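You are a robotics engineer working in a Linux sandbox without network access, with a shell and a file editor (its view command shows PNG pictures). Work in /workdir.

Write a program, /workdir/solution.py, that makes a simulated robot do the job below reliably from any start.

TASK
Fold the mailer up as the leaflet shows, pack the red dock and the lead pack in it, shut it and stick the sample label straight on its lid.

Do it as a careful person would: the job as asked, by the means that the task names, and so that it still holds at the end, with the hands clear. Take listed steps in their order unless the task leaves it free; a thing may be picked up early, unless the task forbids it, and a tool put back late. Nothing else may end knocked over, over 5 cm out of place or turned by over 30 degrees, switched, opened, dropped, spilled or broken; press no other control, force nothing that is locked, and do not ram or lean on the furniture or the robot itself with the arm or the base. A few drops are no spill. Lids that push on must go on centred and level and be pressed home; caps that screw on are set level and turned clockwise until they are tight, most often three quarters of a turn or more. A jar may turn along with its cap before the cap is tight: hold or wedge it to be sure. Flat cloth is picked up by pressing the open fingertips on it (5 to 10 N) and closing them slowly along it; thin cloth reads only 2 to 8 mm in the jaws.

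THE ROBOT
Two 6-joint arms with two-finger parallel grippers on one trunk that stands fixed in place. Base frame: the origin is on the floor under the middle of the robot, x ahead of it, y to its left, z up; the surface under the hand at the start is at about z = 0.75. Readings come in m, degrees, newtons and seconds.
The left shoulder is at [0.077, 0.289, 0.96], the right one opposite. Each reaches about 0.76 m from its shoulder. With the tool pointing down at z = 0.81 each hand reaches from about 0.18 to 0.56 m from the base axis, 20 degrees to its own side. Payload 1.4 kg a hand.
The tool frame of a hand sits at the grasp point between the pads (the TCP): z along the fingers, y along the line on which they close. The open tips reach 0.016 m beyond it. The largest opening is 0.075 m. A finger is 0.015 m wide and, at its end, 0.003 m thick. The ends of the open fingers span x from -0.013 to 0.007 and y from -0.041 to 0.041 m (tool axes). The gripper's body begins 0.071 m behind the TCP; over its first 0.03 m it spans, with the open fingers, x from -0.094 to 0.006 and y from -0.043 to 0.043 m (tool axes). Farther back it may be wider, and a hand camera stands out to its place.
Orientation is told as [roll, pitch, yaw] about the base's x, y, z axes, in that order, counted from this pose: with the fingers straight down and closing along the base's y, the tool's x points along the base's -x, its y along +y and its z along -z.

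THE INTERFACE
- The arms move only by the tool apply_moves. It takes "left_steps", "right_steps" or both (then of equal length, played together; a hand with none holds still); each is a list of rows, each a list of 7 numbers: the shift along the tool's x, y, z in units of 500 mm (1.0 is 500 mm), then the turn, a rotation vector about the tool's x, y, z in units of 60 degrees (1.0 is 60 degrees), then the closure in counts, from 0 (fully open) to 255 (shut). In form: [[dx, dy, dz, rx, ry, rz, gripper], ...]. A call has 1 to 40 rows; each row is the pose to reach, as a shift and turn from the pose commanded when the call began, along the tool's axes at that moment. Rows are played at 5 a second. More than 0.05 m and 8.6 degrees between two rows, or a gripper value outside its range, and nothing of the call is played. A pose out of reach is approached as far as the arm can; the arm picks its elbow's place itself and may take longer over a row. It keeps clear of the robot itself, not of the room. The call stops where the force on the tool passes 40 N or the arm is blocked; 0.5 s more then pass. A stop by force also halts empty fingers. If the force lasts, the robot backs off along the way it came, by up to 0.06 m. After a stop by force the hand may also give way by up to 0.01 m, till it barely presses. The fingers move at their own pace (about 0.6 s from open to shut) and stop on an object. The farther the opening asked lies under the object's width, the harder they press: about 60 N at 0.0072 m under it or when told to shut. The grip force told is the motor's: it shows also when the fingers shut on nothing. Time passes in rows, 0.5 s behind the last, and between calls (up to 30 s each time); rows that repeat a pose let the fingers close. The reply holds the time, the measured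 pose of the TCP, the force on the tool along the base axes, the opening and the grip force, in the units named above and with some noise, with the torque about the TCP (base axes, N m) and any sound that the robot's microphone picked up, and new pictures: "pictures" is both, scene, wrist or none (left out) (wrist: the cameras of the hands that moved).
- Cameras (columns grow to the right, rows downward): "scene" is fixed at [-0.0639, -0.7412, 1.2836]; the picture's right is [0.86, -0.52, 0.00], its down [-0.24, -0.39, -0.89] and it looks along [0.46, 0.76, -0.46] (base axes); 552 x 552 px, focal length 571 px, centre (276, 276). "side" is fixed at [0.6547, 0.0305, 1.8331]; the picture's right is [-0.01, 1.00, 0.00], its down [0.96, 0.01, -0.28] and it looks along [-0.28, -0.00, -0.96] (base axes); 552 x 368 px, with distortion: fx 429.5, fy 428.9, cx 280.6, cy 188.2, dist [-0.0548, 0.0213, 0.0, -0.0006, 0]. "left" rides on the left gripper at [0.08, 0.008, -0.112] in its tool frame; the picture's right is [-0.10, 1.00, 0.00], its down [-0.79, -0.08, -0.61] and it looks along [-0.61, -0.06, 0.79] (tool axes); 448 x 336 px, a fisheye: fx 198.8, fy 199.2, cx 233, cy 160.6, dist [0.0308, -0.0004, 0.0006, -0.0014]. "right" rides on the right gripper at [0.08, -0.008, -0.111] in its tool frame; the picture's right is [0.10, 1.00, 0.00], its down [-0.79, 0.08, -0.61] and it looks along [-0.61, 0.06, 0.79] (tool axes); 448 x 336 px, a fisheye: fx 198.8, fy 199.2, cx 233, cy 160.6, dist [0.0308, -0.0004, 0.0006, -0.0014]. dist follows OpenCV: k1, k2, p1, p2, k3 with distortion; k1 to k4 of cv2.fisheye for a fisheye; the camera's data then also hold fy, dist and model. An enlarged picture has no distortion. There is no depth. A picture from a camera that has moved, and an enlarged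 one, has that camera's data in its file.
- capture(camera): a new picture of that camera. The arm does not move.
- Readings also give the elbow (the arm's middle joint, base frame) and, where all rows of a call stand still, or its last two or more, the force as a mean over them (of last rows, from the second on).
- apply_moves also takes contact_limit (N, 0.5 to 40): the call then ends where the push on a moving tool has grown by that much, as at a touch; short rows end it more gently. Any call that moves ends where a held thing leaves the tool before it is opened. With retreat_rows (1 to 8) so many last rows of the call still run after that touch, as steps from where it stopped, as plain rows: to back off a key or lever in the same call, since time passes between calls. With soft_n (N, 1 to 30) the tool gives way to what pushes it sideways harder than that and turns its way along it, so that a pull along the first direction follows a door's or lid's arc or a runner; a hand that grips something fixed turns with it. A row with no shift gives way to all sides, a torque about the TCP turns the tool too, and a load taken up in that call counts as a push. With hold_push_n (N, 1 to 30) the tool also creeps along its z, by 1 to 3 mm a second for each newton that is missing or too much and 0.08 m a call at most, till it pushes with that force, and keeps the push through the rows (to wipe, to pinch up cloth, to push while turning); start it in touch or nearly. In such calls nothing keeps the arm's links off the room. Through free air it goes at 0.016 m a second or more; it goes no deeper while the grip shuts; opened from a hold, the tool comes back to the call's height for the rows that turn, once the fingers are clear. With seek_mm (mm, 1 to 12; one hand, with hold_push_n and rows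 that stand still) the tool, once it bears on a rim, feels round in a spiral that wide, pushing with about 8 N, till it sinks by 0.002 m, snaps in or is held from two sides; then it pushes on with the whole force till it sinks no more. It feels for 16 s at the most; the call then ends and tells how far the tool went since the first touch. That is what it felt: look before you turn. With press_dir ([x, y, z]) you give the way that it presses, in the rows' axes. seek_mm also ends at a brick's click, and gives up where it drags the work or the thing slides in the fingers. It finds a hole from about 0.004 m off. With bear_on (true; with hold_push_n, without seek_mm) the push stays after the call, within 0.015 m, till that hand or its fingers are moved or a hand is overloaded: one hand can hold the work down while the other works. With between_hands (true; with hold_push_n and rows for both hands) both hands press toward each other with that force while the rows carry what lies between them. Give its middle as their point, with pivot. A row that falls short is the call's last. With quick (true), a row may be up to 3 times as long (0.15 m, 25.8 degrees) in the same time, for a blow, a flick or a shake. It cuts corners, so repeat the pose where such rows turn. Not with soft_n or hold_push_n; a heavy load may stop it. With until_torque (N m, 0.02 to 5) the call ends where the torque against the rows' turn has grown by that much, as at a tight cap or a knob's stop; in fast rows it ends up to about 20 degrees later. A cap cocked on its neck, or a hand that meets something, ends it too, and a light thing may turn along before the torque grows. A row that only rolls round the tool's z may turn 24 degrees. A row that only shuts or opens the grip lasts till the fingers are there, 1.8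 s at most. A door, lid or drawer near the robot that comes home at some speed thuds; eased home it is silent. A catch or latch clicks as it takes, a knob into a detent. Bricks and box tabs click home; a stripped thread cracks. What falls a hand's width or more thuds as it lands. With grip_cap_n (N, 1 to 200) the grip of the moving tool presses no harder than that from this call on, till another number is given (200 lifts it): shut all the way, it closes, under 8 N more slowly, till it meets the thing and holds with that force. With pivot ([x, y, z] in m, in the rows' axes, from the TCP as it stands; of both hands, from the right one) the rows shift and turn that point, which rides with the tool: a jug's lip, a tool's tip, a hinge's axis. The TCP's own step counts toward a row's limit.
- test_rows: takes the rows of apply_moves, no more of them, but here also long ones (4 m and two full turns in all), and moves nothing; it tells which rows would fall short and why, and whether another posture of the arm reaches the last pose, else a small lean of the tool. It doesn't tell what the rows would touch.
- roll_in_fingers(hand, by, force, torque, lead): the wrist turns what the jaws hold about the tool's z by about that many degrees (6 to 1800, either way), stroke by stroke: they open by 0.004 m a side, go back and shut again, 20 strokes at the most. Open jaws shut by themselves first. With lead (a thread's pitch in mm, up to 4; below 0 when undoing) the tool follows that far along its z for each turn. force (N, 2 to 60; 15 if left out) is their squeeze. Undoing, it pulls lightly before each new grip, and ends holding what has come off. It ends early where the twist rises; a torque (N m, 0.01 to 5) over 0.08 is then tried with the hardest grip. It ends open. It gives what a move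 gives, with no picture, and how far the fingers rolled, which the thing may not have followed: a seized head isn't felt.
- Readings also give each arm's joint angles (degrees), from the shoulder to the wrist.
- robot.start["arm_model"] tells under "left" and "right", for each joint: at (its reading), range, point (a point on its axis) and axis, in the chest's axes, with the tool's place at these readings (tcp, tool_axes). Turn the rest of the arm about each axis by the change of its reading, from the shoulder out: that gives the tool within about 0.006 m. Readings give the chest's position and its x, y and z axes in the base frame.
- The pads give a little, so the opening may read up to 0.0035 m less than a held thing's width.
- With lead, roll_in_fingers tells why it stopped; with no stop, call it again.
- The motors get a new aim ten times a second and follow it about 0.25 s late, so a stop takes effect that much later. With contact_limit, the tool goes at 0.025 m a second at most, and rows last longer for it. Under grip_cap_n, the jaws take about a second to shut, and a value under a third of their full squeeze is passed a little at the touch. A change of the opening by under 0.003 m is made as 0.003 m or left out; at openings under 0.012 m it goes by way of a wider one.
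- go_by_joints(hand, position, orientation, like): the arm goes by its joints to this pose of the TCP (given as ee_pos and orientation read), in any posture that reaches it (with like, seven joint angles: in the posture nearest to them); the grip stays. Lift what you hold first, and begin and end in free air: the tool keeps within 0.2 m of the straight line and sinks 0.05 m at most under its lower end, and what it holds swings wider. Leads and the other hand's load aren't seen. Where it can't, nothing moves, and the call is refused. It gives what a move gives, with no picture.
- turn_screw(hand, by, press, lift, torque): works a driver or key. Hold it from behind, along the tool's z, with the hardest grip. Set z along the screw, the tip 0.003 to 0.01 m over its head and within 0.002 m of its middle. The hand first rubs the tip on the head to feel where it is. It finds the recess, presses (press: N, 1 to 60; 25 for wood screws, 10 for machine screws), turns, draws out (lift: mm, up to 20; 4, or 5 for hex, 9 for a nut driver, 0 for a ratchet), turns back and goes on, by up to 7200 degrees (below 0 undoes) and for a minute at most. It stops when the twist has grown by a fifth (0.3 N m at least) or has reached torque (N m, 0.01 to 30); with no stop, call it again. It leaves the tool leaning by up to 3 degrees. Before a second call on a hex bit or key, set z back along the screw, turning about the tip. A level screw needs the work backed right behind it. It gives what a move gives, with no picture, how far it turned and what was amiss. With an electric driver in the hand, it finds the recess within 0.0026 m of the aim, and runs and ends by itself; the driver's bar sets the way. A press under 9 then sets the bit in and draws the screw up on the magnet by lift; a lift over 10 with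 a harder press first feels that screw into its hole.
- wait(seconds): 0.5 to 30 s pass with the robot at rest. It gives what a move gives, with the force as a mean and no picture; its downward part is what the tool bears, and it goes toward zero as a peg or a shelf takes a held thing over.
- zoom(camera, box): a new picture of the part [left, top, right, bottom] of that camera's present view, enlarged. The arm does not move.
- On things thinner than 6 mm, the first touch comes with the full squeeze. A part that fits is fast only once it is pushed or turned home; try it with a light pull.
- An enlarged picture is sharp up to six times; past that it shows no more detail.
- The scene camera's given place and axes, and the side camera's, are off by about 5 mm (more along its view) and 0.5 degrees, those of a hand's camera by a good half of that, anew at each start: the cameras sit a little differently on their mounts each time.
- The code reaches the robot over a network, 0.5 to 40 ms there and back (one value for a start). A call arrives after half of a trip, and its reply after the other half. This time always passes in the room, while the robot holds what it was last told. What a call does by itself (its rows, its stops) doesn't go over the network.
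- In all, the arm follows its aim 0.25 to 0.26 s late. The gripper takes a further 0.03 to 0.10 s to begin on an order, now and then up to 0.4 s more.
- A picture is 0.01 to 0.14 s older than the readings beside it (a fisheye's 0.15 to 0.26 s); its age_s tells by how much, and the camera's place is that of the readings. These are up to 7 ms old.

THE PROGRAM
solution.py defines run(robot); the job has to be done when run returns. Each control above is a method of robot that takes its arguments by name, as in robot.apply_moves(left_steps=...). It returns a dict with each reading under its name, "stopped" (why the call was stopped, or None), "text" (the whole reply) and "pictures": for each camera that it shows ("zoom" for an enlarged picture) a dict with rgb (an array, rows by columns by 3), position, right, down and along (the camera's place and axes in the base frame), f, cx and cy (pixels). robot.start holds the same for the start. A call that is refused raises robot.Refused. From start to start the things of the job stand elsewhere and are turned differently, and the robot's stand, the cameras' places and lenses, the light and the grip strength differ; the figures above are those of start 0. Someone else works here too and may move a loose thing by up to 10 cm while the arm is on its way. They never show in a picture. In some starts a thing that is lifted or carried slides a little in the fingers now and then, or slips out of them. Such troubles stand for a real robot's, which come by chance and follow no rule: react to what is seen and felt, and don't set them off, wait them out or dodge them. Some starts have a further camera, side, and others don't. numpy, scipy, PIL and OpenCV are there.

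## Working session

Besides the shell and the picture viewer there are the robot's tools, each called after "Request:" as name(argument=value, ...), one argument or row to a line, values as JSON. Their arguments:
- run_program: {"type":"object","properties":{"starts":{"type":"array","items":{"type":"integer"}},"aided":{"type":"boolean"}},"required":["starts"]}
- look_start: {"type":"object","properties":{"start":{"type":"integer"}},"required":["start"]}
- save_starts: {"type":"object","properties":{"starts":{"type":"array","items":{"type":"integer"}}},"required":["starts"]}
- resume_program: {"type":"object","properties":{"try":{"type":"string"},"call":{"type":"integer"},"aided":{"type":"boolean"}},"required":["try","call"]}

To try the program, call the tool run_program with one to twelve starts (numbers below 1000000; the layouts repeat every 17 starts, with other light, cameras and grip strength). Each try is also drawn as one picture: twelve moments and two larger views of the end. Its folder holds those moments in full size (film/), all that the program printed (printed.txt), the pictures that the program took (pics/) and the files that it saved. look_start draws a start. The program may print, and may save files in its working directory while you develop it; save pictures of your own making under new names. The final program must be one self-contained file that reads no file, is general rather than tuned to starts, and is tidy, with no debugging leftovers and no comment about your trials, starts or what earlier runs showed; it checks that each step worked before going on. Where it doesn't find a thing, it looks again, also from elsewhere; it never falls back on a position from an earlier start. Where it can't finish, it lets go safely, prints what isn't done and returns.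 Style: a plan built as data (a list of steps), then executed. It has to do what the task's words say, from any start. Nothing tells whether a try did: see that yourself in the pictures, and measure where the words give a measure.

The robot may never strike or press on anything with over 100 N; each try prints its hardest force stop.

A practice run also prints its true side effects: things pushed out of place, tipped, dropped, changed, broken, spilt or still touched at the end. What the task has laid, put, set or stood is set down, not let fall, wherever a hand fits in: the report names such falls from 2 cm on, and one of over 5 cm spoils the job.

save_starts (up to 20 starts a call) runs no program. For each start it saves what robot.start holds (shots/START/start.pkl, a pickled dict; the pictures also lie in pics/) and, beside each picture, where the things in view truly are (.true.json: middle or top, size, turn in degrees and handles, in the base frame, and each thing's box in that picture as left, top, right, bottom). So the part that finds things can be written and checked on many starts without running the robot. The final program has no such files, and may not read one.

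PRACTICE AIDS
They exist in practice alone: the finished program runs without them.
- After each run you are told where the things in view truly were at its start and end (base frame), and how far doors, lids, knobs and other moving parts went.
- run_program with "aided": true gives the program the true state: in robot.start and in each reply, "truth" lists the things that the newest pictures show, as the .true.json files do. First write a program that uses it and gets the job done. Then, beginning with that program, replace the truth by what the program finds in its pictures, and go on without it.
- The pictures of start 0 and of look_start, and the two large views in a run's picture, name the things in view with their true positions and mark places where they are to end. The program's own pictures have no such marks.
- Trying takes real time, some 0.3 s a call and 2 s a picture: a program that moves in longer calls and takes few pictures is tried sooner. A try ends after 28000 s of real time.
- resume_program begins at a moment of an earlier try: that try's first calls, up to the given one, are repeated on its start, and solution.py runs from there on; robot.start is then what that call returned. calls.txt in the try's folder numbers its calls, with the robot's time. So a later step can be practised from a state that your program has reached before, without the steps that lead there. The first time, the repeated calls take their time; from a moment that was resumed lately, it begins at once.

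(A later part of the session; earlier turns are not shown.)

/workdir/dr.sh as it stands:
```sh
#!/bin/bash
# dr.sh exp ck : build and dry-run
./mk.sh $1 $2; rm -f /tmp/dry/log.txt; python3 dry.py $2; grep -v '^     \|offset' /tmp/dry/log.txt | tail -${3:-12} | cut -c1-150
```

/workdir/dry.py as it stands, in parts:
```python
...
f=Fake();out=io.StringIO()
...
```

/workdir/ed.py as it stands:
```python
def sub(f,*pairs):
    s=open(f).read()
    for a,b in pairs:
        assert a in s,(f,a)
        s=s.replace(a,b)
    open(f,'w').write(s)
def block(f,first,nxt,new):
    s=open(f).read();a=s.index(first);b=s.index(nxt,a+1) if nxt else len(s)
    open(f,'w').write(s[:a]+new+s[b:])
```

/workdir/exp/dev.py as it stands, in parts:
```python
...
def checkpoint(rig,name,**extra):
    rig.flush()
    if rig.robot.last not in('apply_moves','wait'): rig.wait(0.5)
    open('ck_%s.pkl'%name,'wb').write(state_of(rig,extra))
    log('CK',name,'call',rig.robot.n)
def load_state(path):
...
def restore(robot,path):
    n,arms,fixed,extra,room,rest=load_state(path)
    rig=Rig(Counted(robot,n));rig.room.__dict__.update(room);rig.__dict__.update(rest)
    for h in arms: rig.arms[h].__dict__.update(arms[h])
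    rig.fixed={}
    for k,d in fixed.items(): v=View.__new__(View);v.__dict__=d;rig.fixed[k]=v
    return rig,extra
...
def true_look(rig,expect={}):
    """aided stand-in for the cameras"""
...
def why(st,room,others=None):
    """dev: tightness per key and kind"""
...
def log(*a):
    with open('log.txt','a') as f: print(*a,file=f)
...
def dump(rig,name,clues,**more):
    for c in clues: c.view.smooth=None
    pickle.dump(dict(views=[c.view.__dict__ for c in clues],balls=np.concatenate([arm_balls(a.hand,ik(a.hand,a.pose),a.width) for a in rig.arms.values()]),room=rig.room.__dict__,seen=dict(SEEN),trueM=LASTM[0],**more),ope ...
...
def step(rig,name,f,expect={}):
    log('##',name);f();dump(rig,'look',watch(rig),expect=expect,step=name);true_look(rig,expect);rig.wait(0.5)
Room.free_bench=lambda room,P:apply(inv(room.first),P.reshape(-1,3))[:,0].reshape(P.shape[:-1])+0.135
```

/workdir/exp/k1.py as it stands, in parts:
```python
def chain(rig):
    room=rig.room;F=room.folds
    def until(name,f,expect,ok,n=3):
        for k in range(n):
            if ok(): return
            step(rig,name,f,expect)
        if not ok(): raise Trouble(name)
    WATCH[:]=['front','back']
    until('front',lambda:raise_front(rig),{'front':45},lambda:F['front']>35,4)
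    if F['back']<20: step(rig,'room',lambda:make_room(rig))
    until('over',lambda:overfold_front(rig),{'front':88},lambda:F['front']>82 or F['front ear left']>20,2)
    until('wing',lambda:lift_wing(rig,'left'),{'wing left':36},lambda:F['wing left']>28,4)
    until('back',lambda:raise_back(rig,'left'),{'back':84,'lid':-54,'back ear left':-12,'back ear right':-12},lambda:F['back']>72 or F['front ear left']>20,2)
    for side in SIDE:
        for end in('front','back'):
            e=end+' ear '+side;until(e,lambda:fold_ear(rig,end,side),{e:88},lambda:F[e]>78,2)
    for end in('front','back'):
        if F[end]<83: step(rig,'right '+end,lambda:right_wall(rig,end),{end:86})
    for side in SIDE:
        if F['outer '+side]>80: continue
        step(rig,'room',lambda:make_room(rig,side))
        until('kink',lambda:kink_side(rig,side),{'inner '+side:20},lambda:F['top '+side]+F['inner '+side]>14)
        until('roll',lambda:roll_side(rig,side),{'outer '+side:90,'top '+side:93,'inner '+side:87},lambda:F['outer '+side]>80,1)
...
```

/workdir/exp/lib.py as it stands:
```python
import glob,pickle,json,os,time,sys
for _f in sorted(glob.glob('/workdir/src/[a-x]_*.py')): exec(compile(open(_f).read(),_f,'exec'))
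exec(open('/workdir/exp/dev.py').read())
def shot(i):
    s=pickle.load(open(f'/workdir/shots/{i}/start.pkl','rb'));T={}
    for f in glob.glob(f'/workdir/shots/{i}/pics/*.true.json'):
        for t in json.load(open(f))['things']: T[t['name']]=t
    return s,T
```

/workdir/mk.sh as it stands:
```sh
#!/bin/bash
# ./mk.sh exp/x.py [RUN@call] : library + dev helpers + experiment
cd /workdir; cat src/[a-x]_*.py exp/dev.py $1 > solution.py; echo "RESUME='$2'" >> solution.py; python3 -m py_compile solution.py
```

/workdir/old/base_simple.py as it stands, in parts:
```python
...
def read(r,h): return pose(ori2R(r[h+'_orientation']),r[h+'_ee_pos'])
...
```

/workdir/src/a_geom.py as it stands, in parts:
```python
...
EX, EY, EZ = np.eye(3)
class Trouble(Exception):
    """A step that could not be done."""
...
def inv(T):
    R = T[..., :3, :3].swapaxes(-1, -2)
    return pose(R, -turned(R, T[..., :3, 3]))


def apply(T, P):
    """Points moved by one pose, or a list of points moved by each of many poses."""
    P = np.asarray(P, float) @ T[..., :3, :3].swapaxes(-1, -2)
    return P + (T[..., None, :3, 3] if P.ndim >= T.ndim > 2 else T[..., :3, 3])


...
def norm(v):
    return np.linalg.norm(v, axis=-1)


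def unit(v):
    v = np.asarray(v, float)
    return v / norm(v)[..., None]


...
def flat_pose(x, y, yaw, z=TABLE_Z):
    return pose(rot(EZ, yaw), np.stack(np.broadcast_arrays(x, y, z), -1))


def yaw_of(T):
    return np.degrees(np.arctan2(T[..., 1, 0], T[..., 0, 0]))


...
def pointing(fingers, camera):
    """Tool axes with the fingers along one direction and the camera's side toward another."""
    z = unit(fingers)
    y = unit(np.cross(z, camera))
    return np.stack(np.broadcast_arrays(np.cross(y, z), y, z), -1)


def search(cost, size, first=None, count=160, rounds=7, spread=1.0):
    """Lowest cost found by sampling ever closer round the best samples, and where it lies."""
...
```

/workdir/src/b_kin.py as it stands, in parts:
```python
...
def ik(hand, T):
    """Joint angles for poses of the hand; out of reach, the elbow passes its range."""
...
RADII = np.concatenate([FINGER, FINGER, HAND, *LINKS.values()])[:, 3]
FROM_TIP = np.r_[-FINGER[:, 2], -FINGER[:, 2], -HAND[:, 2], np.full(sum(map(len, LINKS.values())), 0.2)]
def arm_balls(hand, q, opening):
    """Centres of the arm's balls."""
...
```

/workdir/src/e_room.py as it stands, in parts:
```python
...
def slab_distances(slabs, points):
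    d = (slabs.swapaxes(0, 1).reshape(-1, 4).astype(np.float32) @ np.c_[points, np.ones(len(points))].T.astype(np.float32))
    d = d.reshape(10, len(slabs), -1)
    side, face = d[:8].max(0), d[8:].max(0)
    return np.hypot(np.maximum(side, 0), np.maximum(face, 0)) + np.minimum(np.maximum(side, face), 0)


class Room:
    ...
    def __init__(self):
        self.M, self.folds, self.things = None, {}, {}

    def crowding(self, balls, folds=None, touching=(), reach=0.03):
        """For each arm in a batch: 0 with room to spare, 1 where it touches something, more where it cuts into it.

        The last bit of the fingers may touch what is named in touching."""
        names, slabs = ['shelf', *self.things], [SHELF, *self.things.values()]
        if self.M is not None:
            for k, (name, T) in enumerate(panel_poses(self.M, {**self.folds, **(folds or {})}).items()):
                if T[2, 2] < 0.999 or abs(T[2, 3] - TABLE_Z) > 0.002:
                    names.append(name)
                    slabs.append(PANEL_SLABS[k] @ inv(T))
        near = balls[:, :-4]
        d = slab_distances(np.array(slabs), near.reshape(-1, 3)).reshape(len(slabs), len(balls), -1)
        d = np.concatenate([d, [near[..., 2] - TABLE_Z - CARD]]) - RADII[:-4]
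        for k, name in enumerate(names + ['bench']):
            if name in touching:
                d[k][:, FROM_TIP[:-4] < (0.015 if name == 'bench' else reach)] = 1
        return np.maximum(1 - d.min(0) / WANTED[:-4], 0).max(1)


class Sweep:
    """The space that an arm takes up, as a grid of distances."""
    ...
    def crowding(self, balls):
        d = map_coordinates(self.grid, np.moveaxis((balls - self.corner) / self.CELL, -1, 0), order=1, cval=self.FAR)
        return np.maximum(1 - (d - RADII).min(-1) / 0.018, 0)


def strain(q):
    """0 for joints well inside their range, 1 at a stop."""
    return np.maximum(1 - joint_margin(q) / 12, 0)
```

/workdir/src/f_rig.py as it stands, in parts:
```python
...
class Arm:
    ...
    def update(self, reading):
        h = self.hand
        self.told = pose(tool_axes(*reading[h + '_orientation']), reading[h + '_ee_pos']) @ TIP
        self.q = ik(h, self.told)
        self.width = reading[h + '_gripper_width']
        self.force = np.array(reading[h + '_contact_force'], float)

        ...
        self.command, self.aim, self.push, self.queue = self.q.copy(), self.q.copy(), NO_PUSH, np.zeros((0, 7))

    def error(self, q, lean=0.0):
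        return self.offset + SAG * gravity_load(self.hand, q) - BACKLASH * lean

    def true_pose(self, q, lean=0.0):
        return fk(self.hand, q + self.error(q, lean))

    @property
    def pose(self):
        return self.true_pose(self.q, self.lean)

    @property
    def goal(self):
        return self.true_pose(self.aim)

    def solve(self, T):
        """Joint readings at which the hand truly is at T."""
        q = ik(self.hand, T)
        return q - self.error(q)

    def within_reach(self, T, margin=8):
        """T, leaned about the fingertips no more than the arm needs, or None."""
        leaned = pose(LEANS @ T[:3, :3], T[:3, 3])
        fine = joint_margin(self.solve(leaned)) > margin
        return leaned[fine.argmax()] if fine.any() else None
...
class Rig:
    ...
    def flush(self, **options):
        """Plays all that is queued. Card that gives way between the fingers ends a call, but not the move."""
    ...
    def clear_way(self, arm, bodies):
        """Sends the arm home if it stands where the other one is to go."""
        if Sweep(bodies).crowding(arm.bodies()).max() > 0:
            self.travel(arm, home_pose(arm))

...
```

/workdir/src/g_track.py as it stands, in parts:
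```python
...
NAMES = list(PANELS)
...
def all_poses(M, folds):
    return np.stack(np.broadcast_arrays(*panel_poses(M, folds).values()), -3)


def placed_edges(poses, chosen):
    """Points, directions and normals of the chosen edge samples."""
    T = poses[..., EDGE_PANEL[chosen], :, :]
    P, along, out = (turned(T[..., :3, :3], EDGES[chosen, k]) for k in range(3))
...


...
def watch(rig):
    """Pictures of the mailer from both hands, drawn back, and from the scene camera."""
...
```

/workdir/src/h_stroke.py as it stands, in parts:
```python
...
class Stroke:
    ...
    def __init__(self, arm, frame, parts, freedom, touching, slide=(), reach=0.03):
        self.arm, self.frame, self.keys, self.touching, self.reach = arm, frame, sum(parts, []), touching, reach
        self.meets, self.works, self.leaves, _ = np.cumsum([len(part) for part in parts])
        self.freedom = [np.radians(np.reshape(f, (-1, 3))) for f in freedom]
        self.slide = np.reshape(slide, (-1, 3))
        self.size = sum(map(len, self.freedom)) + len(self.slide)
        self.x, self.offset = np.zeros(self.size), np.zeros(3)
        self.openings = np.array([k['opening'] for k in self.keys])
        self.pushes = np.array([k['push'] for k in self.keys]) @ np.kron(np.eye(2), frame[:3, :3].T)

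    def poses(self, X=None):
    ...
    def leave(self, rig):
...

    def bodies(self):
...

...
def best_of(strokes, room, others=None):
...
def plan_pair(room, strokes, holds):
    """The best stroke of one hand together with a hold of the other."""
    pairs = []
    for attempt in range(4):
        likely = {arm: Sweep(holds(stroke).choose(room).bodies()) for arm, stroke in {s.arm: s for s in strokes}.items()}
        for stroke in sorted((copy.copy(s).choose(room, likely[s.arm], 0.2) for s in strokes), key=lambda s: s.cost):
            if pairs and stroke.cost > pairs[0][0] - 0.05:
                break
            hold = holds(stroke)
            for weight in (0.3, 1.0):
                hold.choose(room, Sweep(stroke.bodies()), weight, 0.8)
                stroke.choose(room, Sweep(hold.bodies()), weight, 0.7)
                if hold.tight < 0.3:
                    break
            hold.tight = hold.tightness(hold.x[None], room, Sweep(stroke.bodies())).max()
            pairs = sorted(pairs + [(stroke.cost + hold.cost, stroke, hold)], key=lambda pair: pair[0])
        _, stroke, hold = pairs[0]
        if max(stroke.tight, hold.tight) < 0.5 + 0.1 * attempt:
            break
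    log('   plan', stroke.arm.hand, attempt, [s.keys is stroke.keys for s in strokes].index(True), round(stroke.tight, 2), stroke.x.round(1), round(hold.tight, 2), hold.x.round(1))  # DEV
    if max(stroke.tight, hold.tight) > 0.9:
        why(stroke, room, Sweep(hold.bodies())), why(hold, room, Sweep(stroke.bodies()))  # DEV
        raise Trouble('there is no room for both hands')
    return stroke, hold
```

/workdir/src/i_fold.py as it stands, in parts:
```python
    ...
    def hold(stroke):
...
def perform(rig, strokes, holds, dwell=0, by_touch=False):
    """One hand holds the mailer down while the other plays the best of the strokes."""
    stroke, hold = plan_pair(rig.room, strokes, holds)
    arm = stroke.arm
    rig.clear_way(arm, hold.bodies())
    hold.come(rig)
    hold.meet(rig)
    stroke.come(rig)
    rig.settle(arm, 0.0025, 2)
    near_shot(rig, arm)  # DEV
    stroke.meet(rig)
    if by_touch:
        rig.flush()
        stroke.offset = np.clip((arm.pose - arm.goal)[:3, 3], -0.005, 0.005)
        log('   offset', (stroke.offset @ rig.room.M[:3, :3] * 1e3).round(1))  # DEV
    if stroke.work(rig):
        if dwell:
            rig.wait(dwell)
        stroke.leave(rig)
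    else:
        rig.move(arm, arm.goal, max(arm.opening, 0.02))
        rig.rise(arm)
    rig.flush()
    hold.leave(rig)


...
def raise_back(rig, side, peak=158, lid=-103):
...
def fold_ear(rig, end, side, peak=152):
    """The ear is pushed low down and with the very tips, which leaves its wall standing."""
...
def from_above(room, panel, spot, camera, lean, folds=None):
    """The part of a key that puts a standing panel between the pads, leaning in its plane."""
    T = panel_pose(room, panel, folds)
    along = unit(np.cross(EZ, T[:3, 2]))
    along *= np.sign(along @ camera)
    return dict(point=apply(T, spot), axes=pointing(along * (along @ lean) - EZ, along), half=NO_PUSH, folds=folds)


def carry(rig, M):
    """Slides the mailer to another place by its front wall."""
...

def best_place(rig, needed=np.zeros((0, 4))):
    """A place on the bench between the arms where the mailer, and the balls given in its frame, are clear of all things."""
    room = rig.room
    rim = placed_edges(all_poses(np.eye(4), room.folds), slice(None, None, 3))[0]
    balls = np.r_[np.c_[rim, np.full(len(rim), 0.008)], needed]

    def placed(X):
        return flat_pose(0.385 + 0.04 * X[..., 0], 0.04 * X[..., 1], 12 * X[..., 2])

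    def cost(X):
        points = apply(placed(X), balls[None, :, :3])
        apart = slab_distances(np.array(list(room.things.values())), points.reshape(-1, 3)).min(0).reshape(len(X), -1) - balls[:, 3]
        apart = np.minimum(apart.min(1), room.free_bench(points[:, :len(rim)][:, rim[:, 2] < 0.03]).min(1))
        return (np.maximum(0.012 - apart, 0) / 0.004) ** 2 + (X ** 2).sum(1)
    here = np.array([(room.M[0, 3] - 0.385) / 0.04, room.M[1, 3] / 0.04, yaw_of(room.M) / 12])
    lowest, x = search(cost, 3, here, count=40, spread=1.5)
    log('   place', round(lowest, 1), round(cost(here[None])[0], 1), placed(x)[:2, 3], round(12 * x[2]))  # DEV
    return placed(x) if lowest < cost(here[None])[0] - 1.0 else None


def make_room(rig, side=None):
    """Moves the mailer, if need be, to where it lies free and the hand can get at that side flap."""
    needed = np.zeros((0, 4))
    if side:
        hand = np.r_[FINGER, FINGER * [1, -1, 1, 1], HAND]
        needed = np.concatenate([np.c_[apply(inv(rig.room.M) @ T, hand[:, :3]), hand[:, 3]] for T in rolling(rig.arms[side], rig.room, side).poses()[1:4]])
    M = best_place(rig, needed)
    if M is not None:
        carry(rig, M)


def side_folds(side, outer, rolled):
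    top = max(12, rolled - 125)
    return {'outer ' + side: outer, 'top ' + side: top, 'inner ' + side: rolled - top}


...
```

```bash
cd /workdir && python3 - <<'E'
from ed import *
sub('src/i_fold.py',("axes=pointing(along * (along @ lean) - EZ, along)","axes=pointing(along * (along @ lean) - unit(EZ - T[2, 2] * T[:3, 2]), along)"))
L=open('exp/k1.py').read().split('\n');i=[k for k,l in enumerate(L) if "F['back']<20" in l][0];L[i],L[i+1]=L[i+1],L[i];open('exp/k1.py','w').write('\n'.join(L))
E
for s in 2 3; do time ./dr.sh exp/k1.py 051_start$s/ck_cal.pkl 60 | grep -v '^##'; done
```

```text
dry ok, t=72 
   plan right 0 2 0.08 [ 0.6  0.2  0.   0.1 -0.2] 0.0 [-0.6  0.2  0.1  0.   0.1]
   plan right 0 1 0.49 [ 0.2 -0.5  0.7  0.2 -0.6 -0.1 -0.5] 0.36 [-0.5 -0.2 -0.1 -0.1  0.3]
   place 3.0 28.0 [ 0.397 -0.065] 6
   plan right 3 0.0 [0.]
   plan left 0 1 0.27 [ 2.6  1.   0.7 -0.3 -1. ] 0.35 [ 0.8  0.2 -0.4 -0.2 -0.2]
   plan left 3 1 3.48 [-0.1] 0.24 [-0.4  0.5  1.1  0.4  0.2]
why left [-0.1]
  key 0 room 2.7 ball12@[158. 201.  71.] strain 0.0  other 0.0
  key 1 room 3.5 ball16@[189. 190.  58.] strain 0.0  other 0.0
  key 2 room 3.3 ball52@[169. 203.  60.] strain 0.0  other 0.0
  key 3 room 3.3 ball52@[169. 203.  60.] strain 0.0  other 0.0
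  key 4 room 3.3 ball52@[169. 203.  60.] strain 0.0  other 0.0
  key 5 room 3.3 ball52@[169. 203.  60.] strain 0.0  other 0.0
  key 6 room 2.2 ball52@[160. 203.  76.] strain 0.0  other 0.0
  key 7 room 0.8 ball53@[113. 193.  85.] strain 0.0  other 0.0
  key 11 room 0.0  strain 1.2 [ 26.  38. 149. -92.  75.  33.] other 0.0
  key 12 room 0.5 ball40@[-99. 169.  30.] strain 2.3 [  29.   45.  152. -105.   78.   31.] other 0.0
  key 13 room 2.4 ball40@[-109.  169.    2.] strain 3.5 [  32.   56.  152. -119.   80.   28.] other 0.0
  key 14 room 0.0  strain 1.0 [ 26.  38. 149. -90.  75.  34.] other 0.0
why right [-0.4  0.5  1.1  0.4  0.2]
'left'),{'back':84,'lid':-54,'back ear left':-12,'back ear right':-12},lambda:F['back']>72 or F['front ear left']>20,2)
  File "solution.py", line 1402, in raise_back
    perform(rig, strokes, holding(rig, (-28, -s * 20), (4, 20)), dwell=12, by_touch=True)
  File "solution.py", line 1287, in perform
    stroke, hold = plan_pair(rig.room, strokes, holds)
  File "solution.py", line 1249, in plan_pair
    raise Trouble('there is no room for both hands')
sol.Trouble: there is no room for both hands

dry ok, t=288 
   plan left 0 1 0.34 [-2.4 -0.2  0.2 -0.2  1.3] 0.0 [ 0.4  0.2 -0.1  0.  -0.3]
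   plan left 0 0 0.35 [ 0.4 -0.5 -0.8  0.5  0.1 -0.4  0.3] 0.32 [ 0.4  0.6  0.1  0.2 -0.1]
   place 0.0 1.5 [ 0.387 -0.   ] 0
   plan left 0 0.0 [0.]
   plan left 0 1 0.0 [ 1.1 -0.1 -0.1 -0.2 -0.2] 0.08 [ 0.7  0.1  0.1  0.1 -0.1]
   plan left 0 1 0.02 [-1.3] 0.32 [ 0.2 -0.1  1.1  0.3  0. ]
   plan left 0 2 0.08 [-0.3 -0.1  1.2 -0.4 -0.6 -0.8] 0.0 [0. 0. 0. 0. 0.]
   plan left 0 2 0.37 [-0.5 -0.3  1.1 -0.2 -0.3 -1. ] 0.29 [ 0.   0.1 -0.  -0.1  0. ]
   plan right 0 0 0.0 [ 0.5  0.  -1.4 -0.  -0.4  0.9] 0.0 [0. 0. 0. 0. 0.]
   plan right 3 2 0.87 [-0.  -0.4 -2.   2.3 -0.1  1. ] 0.15 [-0.5  0.1  1.1  0.1  1. ]
   place 0.0 2.0 [ 0.385 -0.006] 1
   plan left 0 0.0 [0.]
   plan left 0 1 0.0 [0. 0. 0. 0. 0.] 0.0 [0. 0. 0. 0. 0.]
   plan left 0 0 0.22 [0. 0. 0.] 0.16 [ 0.3 -0.2  0.9  0.7  0.6]
   place 0.0 0.0 [ 0.386 -0.   ] 0
   plan right 0 0 0.0 [0. 0. 0. 0. 0.] 0.0 [0. 0. 0. 0. 0.]
   plan right 0 0 0.26 [0. 0. 0.] 0.4 [-0.3  0.8  0.8 -1.  -0.6]
real	0m11.797s
user	0m11.225s
sys	0m0.310s

real	0m31.347s
user	0m29.582s
sys	0m0.398s
```

```bash
cd /workdir && python3 - <<'E'
from ed import *
block('src/h_stroke.py','    if max(stroke.tight, hold.tight) > 0.9:','    return stroke, hold','')
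block('src/i_fold.py','def make_room','def side_folds','''def make_room(rig, stroke=None):
    """Moves the mailer to where it lies free and that stroke has room. False if it lies as well as it can."""
    needed = np.zeros((0, 4))
    if stroke:
        balls = apply(inv(rig.room.M), stroke.bodies()[0, :, FROM_TIP < 0.2].swapaxes(0, 1).reshape(-1, 3))
        needed = np.c_[balls, np.resize(RADII[FROM_TIP < 0.2], len(balls))]
        needed = needed[(needed[:, 2] - needed[:, 3] < 0.1) & (norm(needed[:, :2]) > 0.12)]
    M = best_place(rig, needed)
    if M is not None:
        carry(rig, M)
    return M is not None


''')
sub('src/i_fold.py',('''    arm = stroke.arm
    rig.clear_way(arm, hold.bodies())''','''    arm, tight = stroke.arm, max(stroke.tight, hold.tight)
    if tight > 0.6 and rig.room.folds['front'] > 35 and make_room(rig, plan_pair(rig.room.bare(), strokes, holds)[0]):
        return
    if tight > 0.9:
        why(stroke, rig.room, Sweep(hold.bodies())), why(hold, rig.room, Sweep(stroke.bodies()))  # DEV
        raise Trouble('there is no room for both hands')
    rig.room.worked = stroke.keys[-1]['folds']
    rig.clear_way(arm, hold.bodies())'''),
('''    rig.flush()
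    hold.leave(rig)
''','''    rig.flush()
    rig.room.folds.update(rig.room.worked)
    hold.leave(rig)
'''))
sub('src/e_room.py',("self.M, self.folds, self.things = None, {}, {}\n",'''self.M, self.folds, self.worked, self.things = None, {}, {}, {}

    def bare(self):
        room = copy.copy(self)
        room.things = {}
        return room
'''))
sub('exp/dev.py',("log('##',name);f();dump(rig,'look',watch(rig),expect=expect,step=name);true_look(rig,expect)","log('##',name);rig.room.worked={};f();dump(rig,'look',watch(rig),step=name);true_look(rig,expect if rig.room.worked else {})"))
sub('exp/k1.py',("        step(rig,'room',lambda:make_room(rig,side))\n",""),("for k in range(n):","for k in range(n+1):"))
E
for s in 2; do time ./dr.sh exp/k1.py 051_start$s/ck_cal.pkl 60 | grep -v '^##'; done; grep -n 'arm_model\|truth' -m3 -r start0/*.txt 2>/dev/null | head -2
```

```text
dry ok, t=116 
   plan right 0 2 0.08 [ 0.6  0.2  0.   0.1 -0.2] 0.0 [-0.6  0.2  0.1  0.   0.1]
   plan right 0 1 0.49 [ 0.2 -0.5  0.7  0.2 -0.6 -0.1 -0.5] 0.36 [-0.5 -0.2 -0.1 -0.1  0.3]
   place 3.0 28.0 [ 0.397 -0.065] 6
   plan right 3 0.0 [0.]
   plan left 0 1 0.27 [ 2.6  1.   0.7 -0.3 -1. ] 0.35 [ 0.8  0.2 -0.4 -0.2 -0.2]
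   plan left 3 1 3.48 [-0.1] 0.24 [-0.4  0.5  1.1  0.4  0.2]
   plan left 0 1 0.02 [-1.5] 0.24 [0.  0.2 0.9 1.8 1.1]
   place 6.6 154.1 [ 0.433 -0.073] -15
   plan left 0 0.0 [0.]
   plan left 3 1 2.35 [-0.1] 0.21 [-0.3  0.3  0.8  0.6 -0.6]
   plan left 3 1 2.35 [-0.1] 0.28 [-0.2  0.3  0.7  0.1 -0.1]
   place 11.0 35.3 [ 0.461 -0.086] -20
   plan left 0 0.0 [0.]
   plan left 3 1 3.25 [0.4] 0.18 [-0.4  0.2  0.8  1.1 -0.4]
   plan left 3 1 3.24 [0.4] 0.24 [-0.1  0.1  0.9  0.4 -0.1]
   place 3.7 43.4 [ 0.347 -0.054] 12
   plan left 0 0.0 [0.]
Traceback (most recent call last):
  File "solution.py", line 1690, in run
    try: main(robot)
  File "solution.py", line 1728, in main
    chain(rig)
  File "solution.py", line 1713, in chain
    until('back',lambda:raise_back(rig,'left'),{'back':84,'lid':-54,'back ear left':-12,'back ear right':-12},lambda:F['back']>72 or F['front ear left
  File "solution.py", line 1707, in until
    if not ok(): raise Trouble(name)
sol.Trouble: back

real	0m35.400s
user	0m34.200s
sys	0m0.331s
```

```bash
cd /workdir && cat > exp/feas.py <<'E'
exec(open('/workdir/exp/lib.py').read())
os.chdir('/tmp/dry')
class R0:
    start=shot(3)[0];Refused=Exception
rig,_=restore(R0,'051_start3/ck_cal.pkl');room=rig.room;room.things={}
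for a in rig.arms.values(): a.offset*=0
OUT=[]
def perform(rig,strokes,holds,**k):
    if PAIR: s,h=plan_pair(room,strokes,holds);OUT[:]=[max(s.tight,h.tight),s,h]
    else: s=best_of(strokes,room);OUT[:]=[s.tight,s]
def perform_alone(rig,strokes,**k): s=best_of(strokes,room);OUT[:]=[s.tight,s]
def table(name,f,folds):
    print(name)
    for x in(0.35,0.385,0.42):
        r=[]
        for yaw in(-15,0,15):
            for y in(0.06,0,-0.06):
                room.M=flat_pose(x,y,yaw);room.folds={**dict.fromkeys(NAMES[1:],0.0),**folds};f();r.append('%.1f'%OUT[0])
            r.append('|')
        print(' ',x,*r)
def one(f,folds,*M):
    global log
    room.M=flat_pose(*M);room.folds={**dict.fromkeys(NAMES[1:],0.0),**folds};f();l=log;log=print;why(OUT[1],room,Sweep(OUT[2].bodies()) if len(OUT)>2 else None);log=l
PAIR=False
E
python3 - <<'E'
exec(open('/workdir/exp/feas.py').read())
W={'front':88,'wing left':38}
table('back',lambda:raise_back(rig,'left'),W)
one(lambda:raise_back(rig,'left'),W,0.433,-0.073,-15)
W.update({'back':84,'lid':-54,'back ear left':-25,'back ear right':-25,'front ear left':88,'front ear right':88})
table('bel',lambda:fold_ear(rig,'back','left'),W)
table('ber',lambda:fold_ear(rig,'back','right'),W)
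one(lambda:fold_ear(rig,'back','right'),W,0.385,0,0)
E
```

```text
back
  0.35 0.3 0.2 0.2 | 0.1 0.0 0.0 | 0.9 0.7 0.2 |
  0.385 1.1 1.0 1.1 | 0.0 0.0 0.0 | 0.3 0.2 0.0 |
  0.42 1.8 1.8 2.0 | 0.0 0.0 0.0 | 0.0 0.0 0.0 |
why left [-0.1]
  key 1 room 0.0  strain 2.2 [17. 95.  7. 40. 45. 30.] other 0.0
  key 2 room 0.0  strain 2.2 [17. 95.  7. 40. 45. 30.] other 0.0
  key 3 room 0.0  strain 2.2 [17. 95.  7. 40. 45. 30.] other 0.0
  key 4 room 0.0  strain 2.2 [17. 95.  7. 40. 45. 30.] other 0.0
  key 5 room 0.0  strain 2.2 [17. 95.  7. 40. 45. 30.] other 0.0
  key 13 room 2.2 ball40@[-112.  166.    5.] strain 1.4 [ 19.  54. 129. -93.  47.  27.] other 0.0
bel
  0.35 0.4 0.4 0.5 | 0.2 0.3 0.4 | 0.3 0.4 0.2 |
  0.385 0.6 0.5 0.5 | 0.3 0.3 0.3 | 0.5 0.3 0.4 |
  0.42 1.2 1.2 1.1 | 0.4 0.3 0.4 | 0.2 0.4 0.5 |
ber
  0.35 0.4 0.4 0.3 | 0.5 0.6 0.6 | 0.7 0.8 0.6 |
  0.385 0.5 0.6 0.4 | 0.6 0.6 0.7 | 1.0 0.9 0.7 |
  0.42 0.6 0.4 0.5 | 0.6 0.5 0.7 | 1.0 1.0 1.2 |
why right [ 0.8 -0.1 -1.2 -0.2 -1.1  1.2]
  key 2 room 0.5 ball53@[ 138. -147.   89.] strain 0.0  other 0.0
  key 3 room 0.5 ball45@[ 103. -237.   28.] strain 0.0  other 0.0
  key 10 room 0.6 ball28@[  3. -90.  54.] strain 0.0  other 0.0
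  key 11 room 0.5 ball29@[  2. -86.  62.] strain 0.0  other 0.0
```

```bash
cd /workdir && python3 - <<'E'
from ed import *
block('src/i_fold.py','def best_place','def side_folds','''def place(X):
    """Places for the mailer round the one where both hands work at ease."""
    return flat_pose(0.385 + 0.04 * X[..., 0], 0.05 * X[..., 1], 8 * X[..., 2])


def make_room(rig, strokes=()):
    """Moves the mailer to where it lies free and one of the strokes has room. False if it lies as well as it can."""
    room = rig.room
    rim = placed_edges(all_poses(np.eye(4), room.folds), slice(None, None, 3))[0]
    ideal, things = copy.copy(room), copy.copy(room)
    ideal.M, ideal.things, things.M = place(np.zeros(3)), {}, None
    if strokes:
        stroke = best_of([s.placed(ideal.M) for s in strokes], ideal)
        arm, poses = stroke.arm, inv(ideal.M) @ stroke.poses()

    def cost(X):
        points = apply(place(X), rim[None])
        apart = slab_distances(np.array(list(room.things.values())), points.reshape(-1, 3)).min(0).reshape(len(X), -1)
        apart = np.minimum(apart.min(1), room.free_bench(points[:, rim[:, 2] < 0.03]).min(1))
        total = (np.maximum(0.018 - apart, 0) / 0.005) ** 2 + (X ** 2).sum(1)
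        if strokes:
            q = ik(arm.hand, place(X)[:, None] @ poses)
            balls = arm_balls(arm.hand, q, stroke.openings).reshape(-1, len(RADII), 3)
            total += 12 * np.maximum(things.crowding(balls, touching=('bench',)).reshape(len(X), -1), strain(q - arm.offset)).max(1) ** 2
        return total
    here = np.array([(room.M[0, 3] - 0.385) / 0.04, room.M[1, 3] / 0.05, yaw_of(room.M) / 8])
    lowest, x = search(cost, 3, here, count=30, spread=1.5)
    log('   place', round(lowest, 1), round(cost(here[None])[0], 1), place(x)[:2, 3], round(8 * x[2]))  # DEV
    if lowest > cost(here[None])[0] - 1.5:
        return False
    carry(rig, place(x))
    return True


''')
sub('src/i_fold.py',("make_room(rig, plan_pair(rig.room.bare(), strokes, holds)[0])","make_room(rig, strokes)"))
block('src/e_room.py','    def bare','    def crowding','')
sub('src/h_stroke.py',("        self.pushes = np.array([k['push'] for k in self.keys]) @ np.kron(np.eye(2), frame[:3, :3].T)\n",'''
    @property
    def pushes(self):
        return np.array([k['push'] for k in self.keys]) @ np.kron(np.eye(2), self.frame[:3, :3].T)

    def placed(self, frame):
        stroke = copy.copy(self)
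        stroke.frame = frame
        return stroke
'''),("        if max(stroke.tight, hold.tight) < 0.5 + 0.1 * attempt:","        if not 0.5 + 0.1 * attempt < max(stroke.tight, hold.tight) < 2.5 - 0.5 * attempt:"))
E
for s in 2; do time ./dr.sh exp/k1.py 051_start$s/ck_cal.pkl 70 | grep -v '^##' | sed 's/\[[^]]*\]//g' | paste -sd' ' ; done; ./mk.sh exp/k1.py
```

```text
dry ok, t=321     plan right 0 2 0.08  0.0     plan right 0 1 0.49  0.36     place 0.2 21.7  -2    plan right 3 0.0     plan left 1 1 2.16  0.21     place 4.2 134.1  7    plan left 0 0.0     plan left 0 1 0.13  0.11     plan left 0 1 2.89  0.26     place 17.2 134.1  2    plan left 0 0.0     plan left 3 1 0.75  0.2     place 17.4 17.4  2    plan left 0 1 0.12  0.0     plan left 1 0 0.59  0.47     plan right 0 1 0.0  0.0     plan right 3 0 0.77  0.4     place 0.0 12.1  0    plan left 0 0.0     plan right 0 0 0.32  0.26     plan left 0 1 0.0  0.0     plan left 0 0 0.0  0.21     plan right 0 0 0.0  0.0     plan right 0 0 0.3  0.38 
real	0m37.420s
user	0m36.584s
sys	0m0.414s
```

Request:
run_program(
  starts=[3,19,18,8],
  aided=true,
)

```text
start 3: the program ran to its end; ended at 145 s after 104 calls; force stops 0; side effects: none; picture: runs/060_start3/film.png
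truly, at the start (base frame, m): mailer middle [0.385, 0.051, 0.751], turned -93.0 degrees; red dock middle [0.487, -0.235, 0.778], turned 164.0 degrees; mailer inside top [0.389, 0.05, 0.752], turned -93.0 degrees; lead pack middle [0.457, -0.323, 0.764], turned 158.0 degrees; sample label middle [0.351, 0.412, 0.825], turned -112.0 degrees; mailer left front ear middle [0.31, 0.156, 0.751], turned to -0.0 degrees (shut 90.0, open 0.0); mailer front wall middle [0.303, 0.055, 0.751], turned to 0.0 degrees (shut 90.0, open 0.0); mailer left outer wall middle [0.391, 0.163, 0.751], turned to -0.0 degrees (shut 90.0, open 0.0); mailer left wall top middle [0.393, 0.198, 0.751], turned to -0.0 degrees (shut 90.0, open 0.0); mailer left inner wall middle [0.395, 0.231, 0.751], turned to -0.0 degrees (shut 90.0, open 0.0); mailer right front ear middle [0.298, -0.046, 0.751], turned to -0.0 degrees (shut 90.0, open 0.0); mailer left back ear middle [0.472, 0.147, 0.751], turned to 0.0 degrees (shut 90.0, open 0.0); mailer back wall middle [0.468, 0.046, 0.751], turned to -0.0 degrees (shut 90.0, open 0.0); mailer right outer wall middle [0.379, -0.062, 0.751], turned to -0.0 degrees (shut 90.0, open 0.0); mailer right wall top middle [0.377, -0.097, 0.751], turned to -0.0 degrees (shut 90.0, open 0.0); mailer right back ear middle [0.461, -0.055, 0.751], turned to 0.0 degrees (shut 90.0, open 0.0)
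truly, at the end (base frame, m): mailer middle [0.386, 0.051, 0.751], turned -93.0 degrees; red dock middle [0.487, -0.235, 0.778], turned 164.0 degrees; mailer inside top [0.39, 0.051, 0.752], turned -93.0 degrees; lead pack middle [0.457, -0.323, 0.764], turned 158.0 degrees; sample label middle [0.351, 0.412, 0.825], turned -112.0 degrees; mailer right inner wall middle [0.375, -0.13, 0.751], turned to -0.0 degrees (shut 90.0, open 0.0); mailer right wall top middle [0.377, -0.096, 0.751], turned to -0.0 degrees (shut 90.0, open 0.0); mailer left inner wall middle [0.396, 0.232, 0.751], turned to -0.0 degrees (shut 90.0, open 0.0); mailer left wall top middle [0.394, 0.198, 0.751], turned to -0.0 degrees (shut 90.0, open 0.0); mailer right outer wall middle [0.379, -0.062, 0.751], turned to 0.0 degrees (shut 90.0, open 0.0); mailer left outer wall middle [0.392, 0.164, 0.751], turned to 0.0 degrees (shut 90.0, open 0.0); mailer left front ear middle [0.31, 0.156, 0.751], turned to 0.0 degrees (shut 90.0, open 0.0); mailer right front ear middle [0.299, -0.045, 0.751], turned to 0.0 degrees (shut 90.0, open 0.0); mailer right back ear middle [0.461, -0.054, 0.751], turned to 0.0 degrees (shut 90.0, open 0.0); mailer left back ear middle [0.472, 0.147, 0.751], turned to 0.0 degrees (shut 90.0, open 0.0); label feeder middle [0.391, 0.396, 0.787], turned -112.0 degrees
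truly, parts that move: mailer left front ear turns from 90 (shut) to 0 (open) degrees: -0 at the start, -0 to -0 on the way, 0 at the end; mailer front wall turns from 90 (shut) to 0 (open) degrees: 0 at the start, 0 to 12.4 on the way, 0 at the end; mailer left outer wall turns from 90 (shut) to 0 (open) degrees: -0 at the start, -0 to -0 on the way, 0 at the end; mailer left wall top turns from 90 (shut) to 0 (open) degrees: -0 at the start, -0 to -0 on the way, -0 at the end; mailer left inner wall turns from 90 (shut) to 0 (open) degrees: -0 at the start, -0 to -0 on the way, -0 at the end; mailer right front ear turns from 90 (shut) to 0 (open) degrees: -0 at the start, -0 to -0 on the way, 0 at the end; mailer left back ear turns from 90 (shut) to 0 (open) degrees: 0 at the start, 0 to 0 on the way, 0 at the end; mailer back wall turns from 90 (shut) to 0 (open) degrees: -0 at the start, -0 to -0 on the way, 0 at the end

start 19: the program ran to its end; ended at 244 s after 141 calls; force stops 0; side effects: none; picture: runs/060_start19/film.png
truly, at the start (base frame, m): mailer middle [0.443, -0.196, 0.751], turned -73.0 degrees; red dock middle [0.367, -0.479, 0.778], turned 34.0 degrees; mailer inside top [0.447, -0.195, 0.752], turned -73.0 degrees; lead pack middle [0.319, -0.399, 0.764], turned 28.0 degrees; sample label middle [0.545, 0.19, 0.825], turned -109.0 degrees; mailer left front ear middle [0.336, -0.124, 0.751], turned to -0.0 degrees (shut 90.0, open 0.0); mailer left inner wall middle [0.391, -0.023, 0.751], turned to -0.0 degrees (shut 90.0, open 0.0); mailer left wall top middle [0.401, -0.055, 0.751], turned to -0.0 degrees (shut 90.0, open 0.0); sample tray middle [0.344, -0.44, 0.756], turned 31.0 degrees; mailer right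 front ear middle [0.395, -0.316, 0.751], turned to -0.0 degrees (shut 90.0, open 0.0); mailer front wall middle [0.364, -0.22, 0.751], turned to 0.0 degrees (shut 90.0, open 0.0); mailer left outer wall middle [0.411, -0.088, 0.751], turned to -0.0 degrees (shut 90.0, open 0.0); mailer right outer wall middle [0.476, -0.305, 0.751], turned to -0.0 degrees (shut 90.0, open 0.0); mailer left back ear middle [0.492, -0.076, 0.751], turned to 0.0 degrees (shut 90.0, open 0.0); mailer right wall top middle [0.486, -0.337, 0.751], turned to -0.0 degrees (shut 90.0, open 0.0); mailer right inner wall middle [0.496, -0.369, 0.751], turned to -0.0 degrees (shut 90.0, open 0.0)
truly, at the end (base frame, m): mailer middle [0.342, 0.048, 0.751], turned -98.0 degrees; red dock middle [0.367, -0.479, 0.778], turned 34.0 degrees; mailer inside top [0.346, 0.048, 0.752], turned -98.0 degrees; lead pack middle [0.319, -0.399, 0.764], turned 28.0 degrees; sample label middle [0.545, 0.19, 0.825], turned -109.0 degrees; mailer right front ear middle [0.267, -0.043, 0.78], turned to -0.8 degrees (shut 90.0, open 0.0); mailer right outer wall middle [0.326, -0.064, 0.751], turned to 0.1 degrees (shut 90.0, open 0.0); mailer right wall top middle [0.321, -0.098, 0.751], turned to -0.1 degrees (shut 90.0, open 0.0); mailer right back ear middle [0.408, -0.064, 0.751], turned to 0.1 degrees (shut 90.0, open 0.0); mailer left inner wall middle [0.369, 0.227, 0.753], turned to 0.9 degrees (shut 90.0, open 0.0); mailer right inner wall middle [0.316, -0.131, 0.751], turned to -0.0 degrees (shut 90.0, open 0.0); mailer left front ear middle [0.297, 0.157, 0.78], turned to -0.4 degrees (shut 90.0, open 0.0); mailer left wall top middle [0.364, 0.194, 0.751], turned to 0.8 degrees (shut 90.0, open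 0.0); mailer front wall middle [0.282, 0.057, 0.781], turned to 71.3 degrees (shut 90.0, open 0.0); mailer left outer wall middle [0.359, 0.16, 0.751], turned to 0.3 degrees (shut 90.0, open 0.0); mailer back wall middle [0.424, 0.036, 0.751], turned to 0.0 degrees (shut 90.0, open 0.0)
truly, parts that move: mailer left front ear turns from 90 (shut) to 0 (open) degrees: -0 at the start, -11.3 to -0 on the way, -0.4 at the end; mailer left inner wall turns from 90 (shut) to 0 (open) degrees: -0 at the start, -0 to 2.3 on the way, 0.9 at the end; mailer left wall top turns from 90 (shut) to 0 (open) degrees: -0 at the start, -0 to 2.9 on the way, 0.8 at the end; mailer right front ear turns from 90 (shut) to 0 (open) degrees: -0 at the start, -11.3 to -0 on the way, -0.8 at the end; mailer front wall turns from 90 (shut) to 0 (open) degrees: 0 at the start, 0 to 143.6 on the way, 71.3 at the end; mailer left outer wall turns from 90 (shut) to 0 (open) degrees: -0 at the start, -0 to 2.2 on the way, 0.3 at the end; mailer right outer wall turns from 90 (shut) to 0 (open) degrees: -0 at the start, -0 to 0.2 on the way, 0.1 at the end; mailer left back ear turns from 90 (shut) to 0 (open) degrees: 0 at the start, 0 to 2.7 on the way, 1.2 at the end

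start 18: the program ran to its end; ended at 135 s after 90 calls; force stops 0; side effects: none; picture: runs/060_start18/film.png
truly, at the start (base frame, m): mailer middle [0.475, 0.033, 0.751], turned -146.0 degrees; red dock middle [0.434, -0.323, 0.778], turned 87.0 degrees; mailer inside top [0.477, 0.03, 0.752], turned -146.0 degrees; lead pack middle [0.342, -0.313, 0.764], turned 81.0 degrees; sample label middle [0.56, 0.38, 0.825], turned -138.0 degrees; sample tray middle [0.39, -0.318, 0.756], turned 84.0 degrees; mailer right inner wall middle [0.324, -0.067, 0.751], turned to -0.0 degrees (shut 90.0, open 0.0); mailer right back ear middle [0.436, -0.09, 0.751], turned to 0.0 degrees (shut 90.0, open 0.0); mailer right lid wing middle [0.487, -0.158, 0.751], turned to 0.0 degrees (shut 90.0, open 0.0); mailer right wall top middle [0.352, -0.049, 0.751], turned to -0.0 degrees (shut 90.0, open 0.0); mailer right outer wall middle [0.381, -0.03, 0.751], turned to -0.0 degrees (shut 90.0, open 0.0); mailer back wall middle [0.521, -0.036, 0.751], turned to -0.0 degrees (shut 90.0, open 0.0); mailer right front ear middle [0.346, 0.045, 0.751], turned to -0.0 degrees (shut 90.0, open 0.0); mailer lid middle [0.566, -0.104, 0.751], turned to -0.0 degrees (shut 90.0, open 0.0); mailer tuck flap middle [0.61, -0.169, 0.751], turned to -0.0 degrees (shut 90.0, open 0.0); dustpan middle [0.181, 0.803, 0.88], turned -12.0 degrees
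truly, at the end (base frame, m): mailer middle [0.475, 0.033, 0.751], turned -146.0 degrees; red dock middle [0.434, -0.323, 0.778], turned 87.0 degrees; mailer inside top [0.477, 0.03, 0.752], turned -146.0 degrees; lead pack middle [0.342, -0.313, 0.764], turned 81.0 degrees; sample label middle [0.56, 0.38, 0.825], turned -138.0 degrees; mailer left front ear middle [0.513, 0.157, 0.752], turned to -0.0 degrees (shut 90.0, open 0.0); mailer right back ear middle [0.436, -0.09, 0.751], turned to 0.0 degrees (shut 90.0, open 0.0); mailer right wall top middle [0.352, -0.049, 0.751], turned to -0.0 degrees (shut 90.0, open 0.0); mailer right inner wall middle [0.324, -0.067, 0.751], turned to -0.0 degrees (shut 90.0, open 0.0); mailer right outer wall middle [0.381, -0.029, 0.751], turned to 0.0 degrees (shut 90.0, open 0.0); mailer left wall top middle [0.597, 0.115, 0.751], turned to -0.0 degrees (shut 90.0, open 0.0); mailer left outer wall middle [0.569, 0.096, 0.751], turned to 0.0 degrees (shut 90.0, open 0.0); mailer left inner wall middle [0.625, 0.134, 0.751], turned to -0.0 degrees (shut 90.0, open 0.0); mailer right lid wing middle [0.487, -0.158, 0.751], turned to 0.0 degrees (shut 90.0, open 0.0); label feeder middle [0.589, 0.348, 0.787], turned -138.0 degrees; mailer front wall middle [0.429, 0.102, 0.752], turned to 1.1 degrees (shut 90.0, open 0.0)
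truly, parts that move: mailer right inner wall turns from 90 (shut) to 0 (open) degrees: -0 at the start, -0 to -0 on the way, -0 at the end; mailer right back ear turns from 90 (shut) to 0 (open) degrees: 0 at the start, 0 to 0 on the way, 0 at the end; mailer right lid wing turns from 90 (shut) to 0 (open) degrees: 0 at the start, 0 to 0 on the way, 0 at the end; mailer right wall top turns from 90 (shut) to 0 (open) degrees: -0 at the start, -0 to -0 on the way, -0 at the end; mailer right outer wall turns from 90 (shut) to 0 (open) degrees: -0 at the start, -0 to -0 on the way, 0 at the end; mailer back wall turns from 90 (shut) to 0 (open) degrees: -0 at the start, -0 to -0 on the way, 0 at the end; mailer right front ear turns from 90 (shut) to 0 (open) degrees: -0 at the start, -0 to -0 on the way, -0 at the end; mailer lid turns from 90 (shut) to 0 (open) degrees: -0 at the start, -0 to -0 on the way, -0 at the end

start 8: the program ran to its end; ended at 30 s after 23 calls; force stops 0; side effects: none; picture: runs/060_start8/film.png
truly, at the start (base frame, m): mailer middle [0.282, -0.112, 0.751], turned -110.0 degrees; red dock middle [0.355, -0.444, 0.778], turned 68.0 degrees; mailer inside top [0.285, -0.113, 0.752], turned -110.0 degrees; lead pack middle [0.271, -0.404, 0.764], turned 62.0 degrees; sample label middle [0.439, 0.223, 0.825], turned -112.0 degrees; mailer left front ear middle [0.239, 0.01, 0.751], turned to -0.0 degrees (shut 90.0, open 0.0); mailer left outer wall middle [0.32, -0.005, 0.751], turned to -0.0 degrees (shut 90.0, open 0.0); mailer left wall top middle [0.331, 0.027, 0.751], turned to -0.0 degrees (shut 90.0, open 0.0); mailer front wall middle [0.204, -0.084, 0.751], turned to 0.0 degrees (shut 90.0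, open 0.0); mailer left inner wall middle [0.342, 0.059, 0.751], turned to -0.0 degrees (shut 90.0, open 0.0); mailer left back ear middle [0.392, -0.044, 0.751], turned to 0.0 degrees (shut 90.0, open 0.0); mailer back wall middle [0.36, -0.14, 0.751], turned to -0.0 degrees (shut 90.0, open 0.0); mailer right front ear middle [0.171, -0.179, 0.751], turned to -0.0 degrees (shut 90.0, open 0.0); mailer right back ear middle [0.324, -0.234, 0.751], turned to 0.0 degrees (shut 90.0, open 0.0); mailer right outer wall middle [0.243, -0.218, 0.751], turned to -0.0 degrees (shut 90.0, open 0.0); mailer right inner wall middle [0.221, -0.282, 0.751], turned to -0.0 degrees (shut 90.0, open 0.0)
truly, at the end (base frame, m): mailer middle [0.282, -0.112, 0.751], turned -110.0 degrees; red dock middle [0.355, -0.444, 0.778], turned 68.0 degrees; mailer inside top [0.285, -0.113, 0.752], turned -110.0 degrees; lead pack middle [0.271, -0.404, 0.764], turned 62.0 degrees; sample label middle [0.439, 0.223, 0.825], turned -112.0 degrees; mailer front wall middle [0.204, -0.084, 0.751], turned to 0.0 degrees (shut 90.0, open 0.0); mailer right front ear middle [0.171, -0.179, 0.751], turned to -0.0 degrees (shut 90.0, open 0.0); mailer left front ear middle [0.239, 0.01, 0.751], turned to -0.0 degrees (shut 90.0, open 0.0); mailer right outer wall middle [0.243, -0.218, 0.751], turned to -0.0 degrees (shut 90.0, open 0.0); mailer left outer wall middle [0.32, -0.005, 0.751], turned to -0.0 degrees (shut 90.0, open 0.0); mailer back wall middle [0.36, -0.14, 0.751], turned to -0.0 degrees (shut 90.0, open 0.0); mailer right wall top middle [0.232, -0.25, 0.751], turned to -0.0 degrees (shut 90.0, open 0.0); mailer left wall top middle [0.331, 0.027, 0.751], turned to -0.0 degrees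 (shut 90.0, open 0.0); mailer right back ear middle [0.324, -0.234, 0.751], turned to 0.0 degrees (shut 90.0, open 0.0); mailer left back ear middle [0.392, -0.044, 0.751], turned to 0.0 degrees (shut 90.0, open 0.0); mailer right inner wall middle [0.221, -0.282, 0.751], turned to -0.0 degrees (shut 90.0, open 0.0)
truly, parts that move: mailer left front ear turns from 90 (shut) to 0 (open) degrees: -0 at the start, -0 to -0 on the way, -0 at the end; mailer left outer wall turns from 90 (shut) to 0 (open) degrees: -0 at the start, -0 to -0 on the way, -0 at the end; mailer left wall top turns from 90 (shut) to 0 (open) degrees: -0 at the start, -0 to -0 on the way, -0 at the end; mailer front wall turns from 90 (shut) to 0 (open) degrees: 0 at the start, 0 to 0 on the way, 0 at the end; mailer left inner wall turns from 90 (shut) to 0 (open) degrees: -0 at the start, -0 to -0 on the way, -0 at the end; mailer left back ear turns from 90 (shut) to 0 (open) degrees: 0 at the start, 0 to 0 on the way, 0 at the end; mailer back wall turns from 90 (shut) to 0 (open) degrees: -0 at the start, -0 to -0 on the way, -0 at the end; mailer right front ear turns from 90 (shut) to 0 (open) degrees: -0 at the start, -0 to -0 on the way, -0 at the end
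```

```bash
cd /workdir && cat > sum.sh <<'E'
#!/bin/bash
# sum.sh RUNPREFIX [n] : short form of the logs
for d in /workdir/runs/$1*; do echo "--- ${d##*/}"; grep -v '^     \|offset\|^   plan\|^  File\|^    [a-z]\|stops so far' $d/log.txt | awk '/^## /{s=$2" "$3" "$4;next} /^== /{print s,$0;s="";next} {print}' | tail -${2:-40} | cut -c1-170; done
E
chmod +x sum.sh; ./sum.sh 060 9
```

```text
--- 060_start18
 == @30 t39  M [476.  19.] -57.6
front   == @40 t57  M [476.  19.] -57.6
front   == @53 t77  M [476.  19.] -57.6
front   == @65 t96  M [476.  19.] -57.6
front   == @77 t115  M [476.  19.] -57.6
front   == @89 t134  M [476.  19.] -57.6
Traceback (most recent call last):
<run_path>.Trouble: front

--- 060_start19
   place 21.1 241.6 [0.349 0.116] 7
back   == @121 t204 BEL=3 front=71 WL=28 M [350.  61.] -14.8
   place 20.0 439.7 [0.345 0.118] 7
back   == @130 t223 front=68 WL=28 M [339.  61.] -13.8
   place 20.5 494.4 [0.353 0.109] 9
back   == @140 t243 front=71 WL=28 M [345.  49.] -9.0
Traceback (most recent call last):
<run_path>.Trouble: back

--- 060_start3
 == @30 t40  M [378.  46.] -4.1
front   == @44 t61  M [378.  46.] -4.0
front   == @59 t84  M [378.  46.] -4.0
front   == @73 t103  M [378.  46.] -4.0
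front   == @88 t124  M [379.  46.] -4.0
front   == @103 t144  M [379.  46.] -4.0
Traceback (most recent call last):
<run_path>.Trouble: front

--- 060_start8
   ! 22 right hand out of reach, approached as far as the arm can: row 7 (row 7: the arm would meet the robot's body; short by 0.003 m and 1.0 degrees)
 call last):
<run_path>.Trouble: a move fell short: out of reach
```

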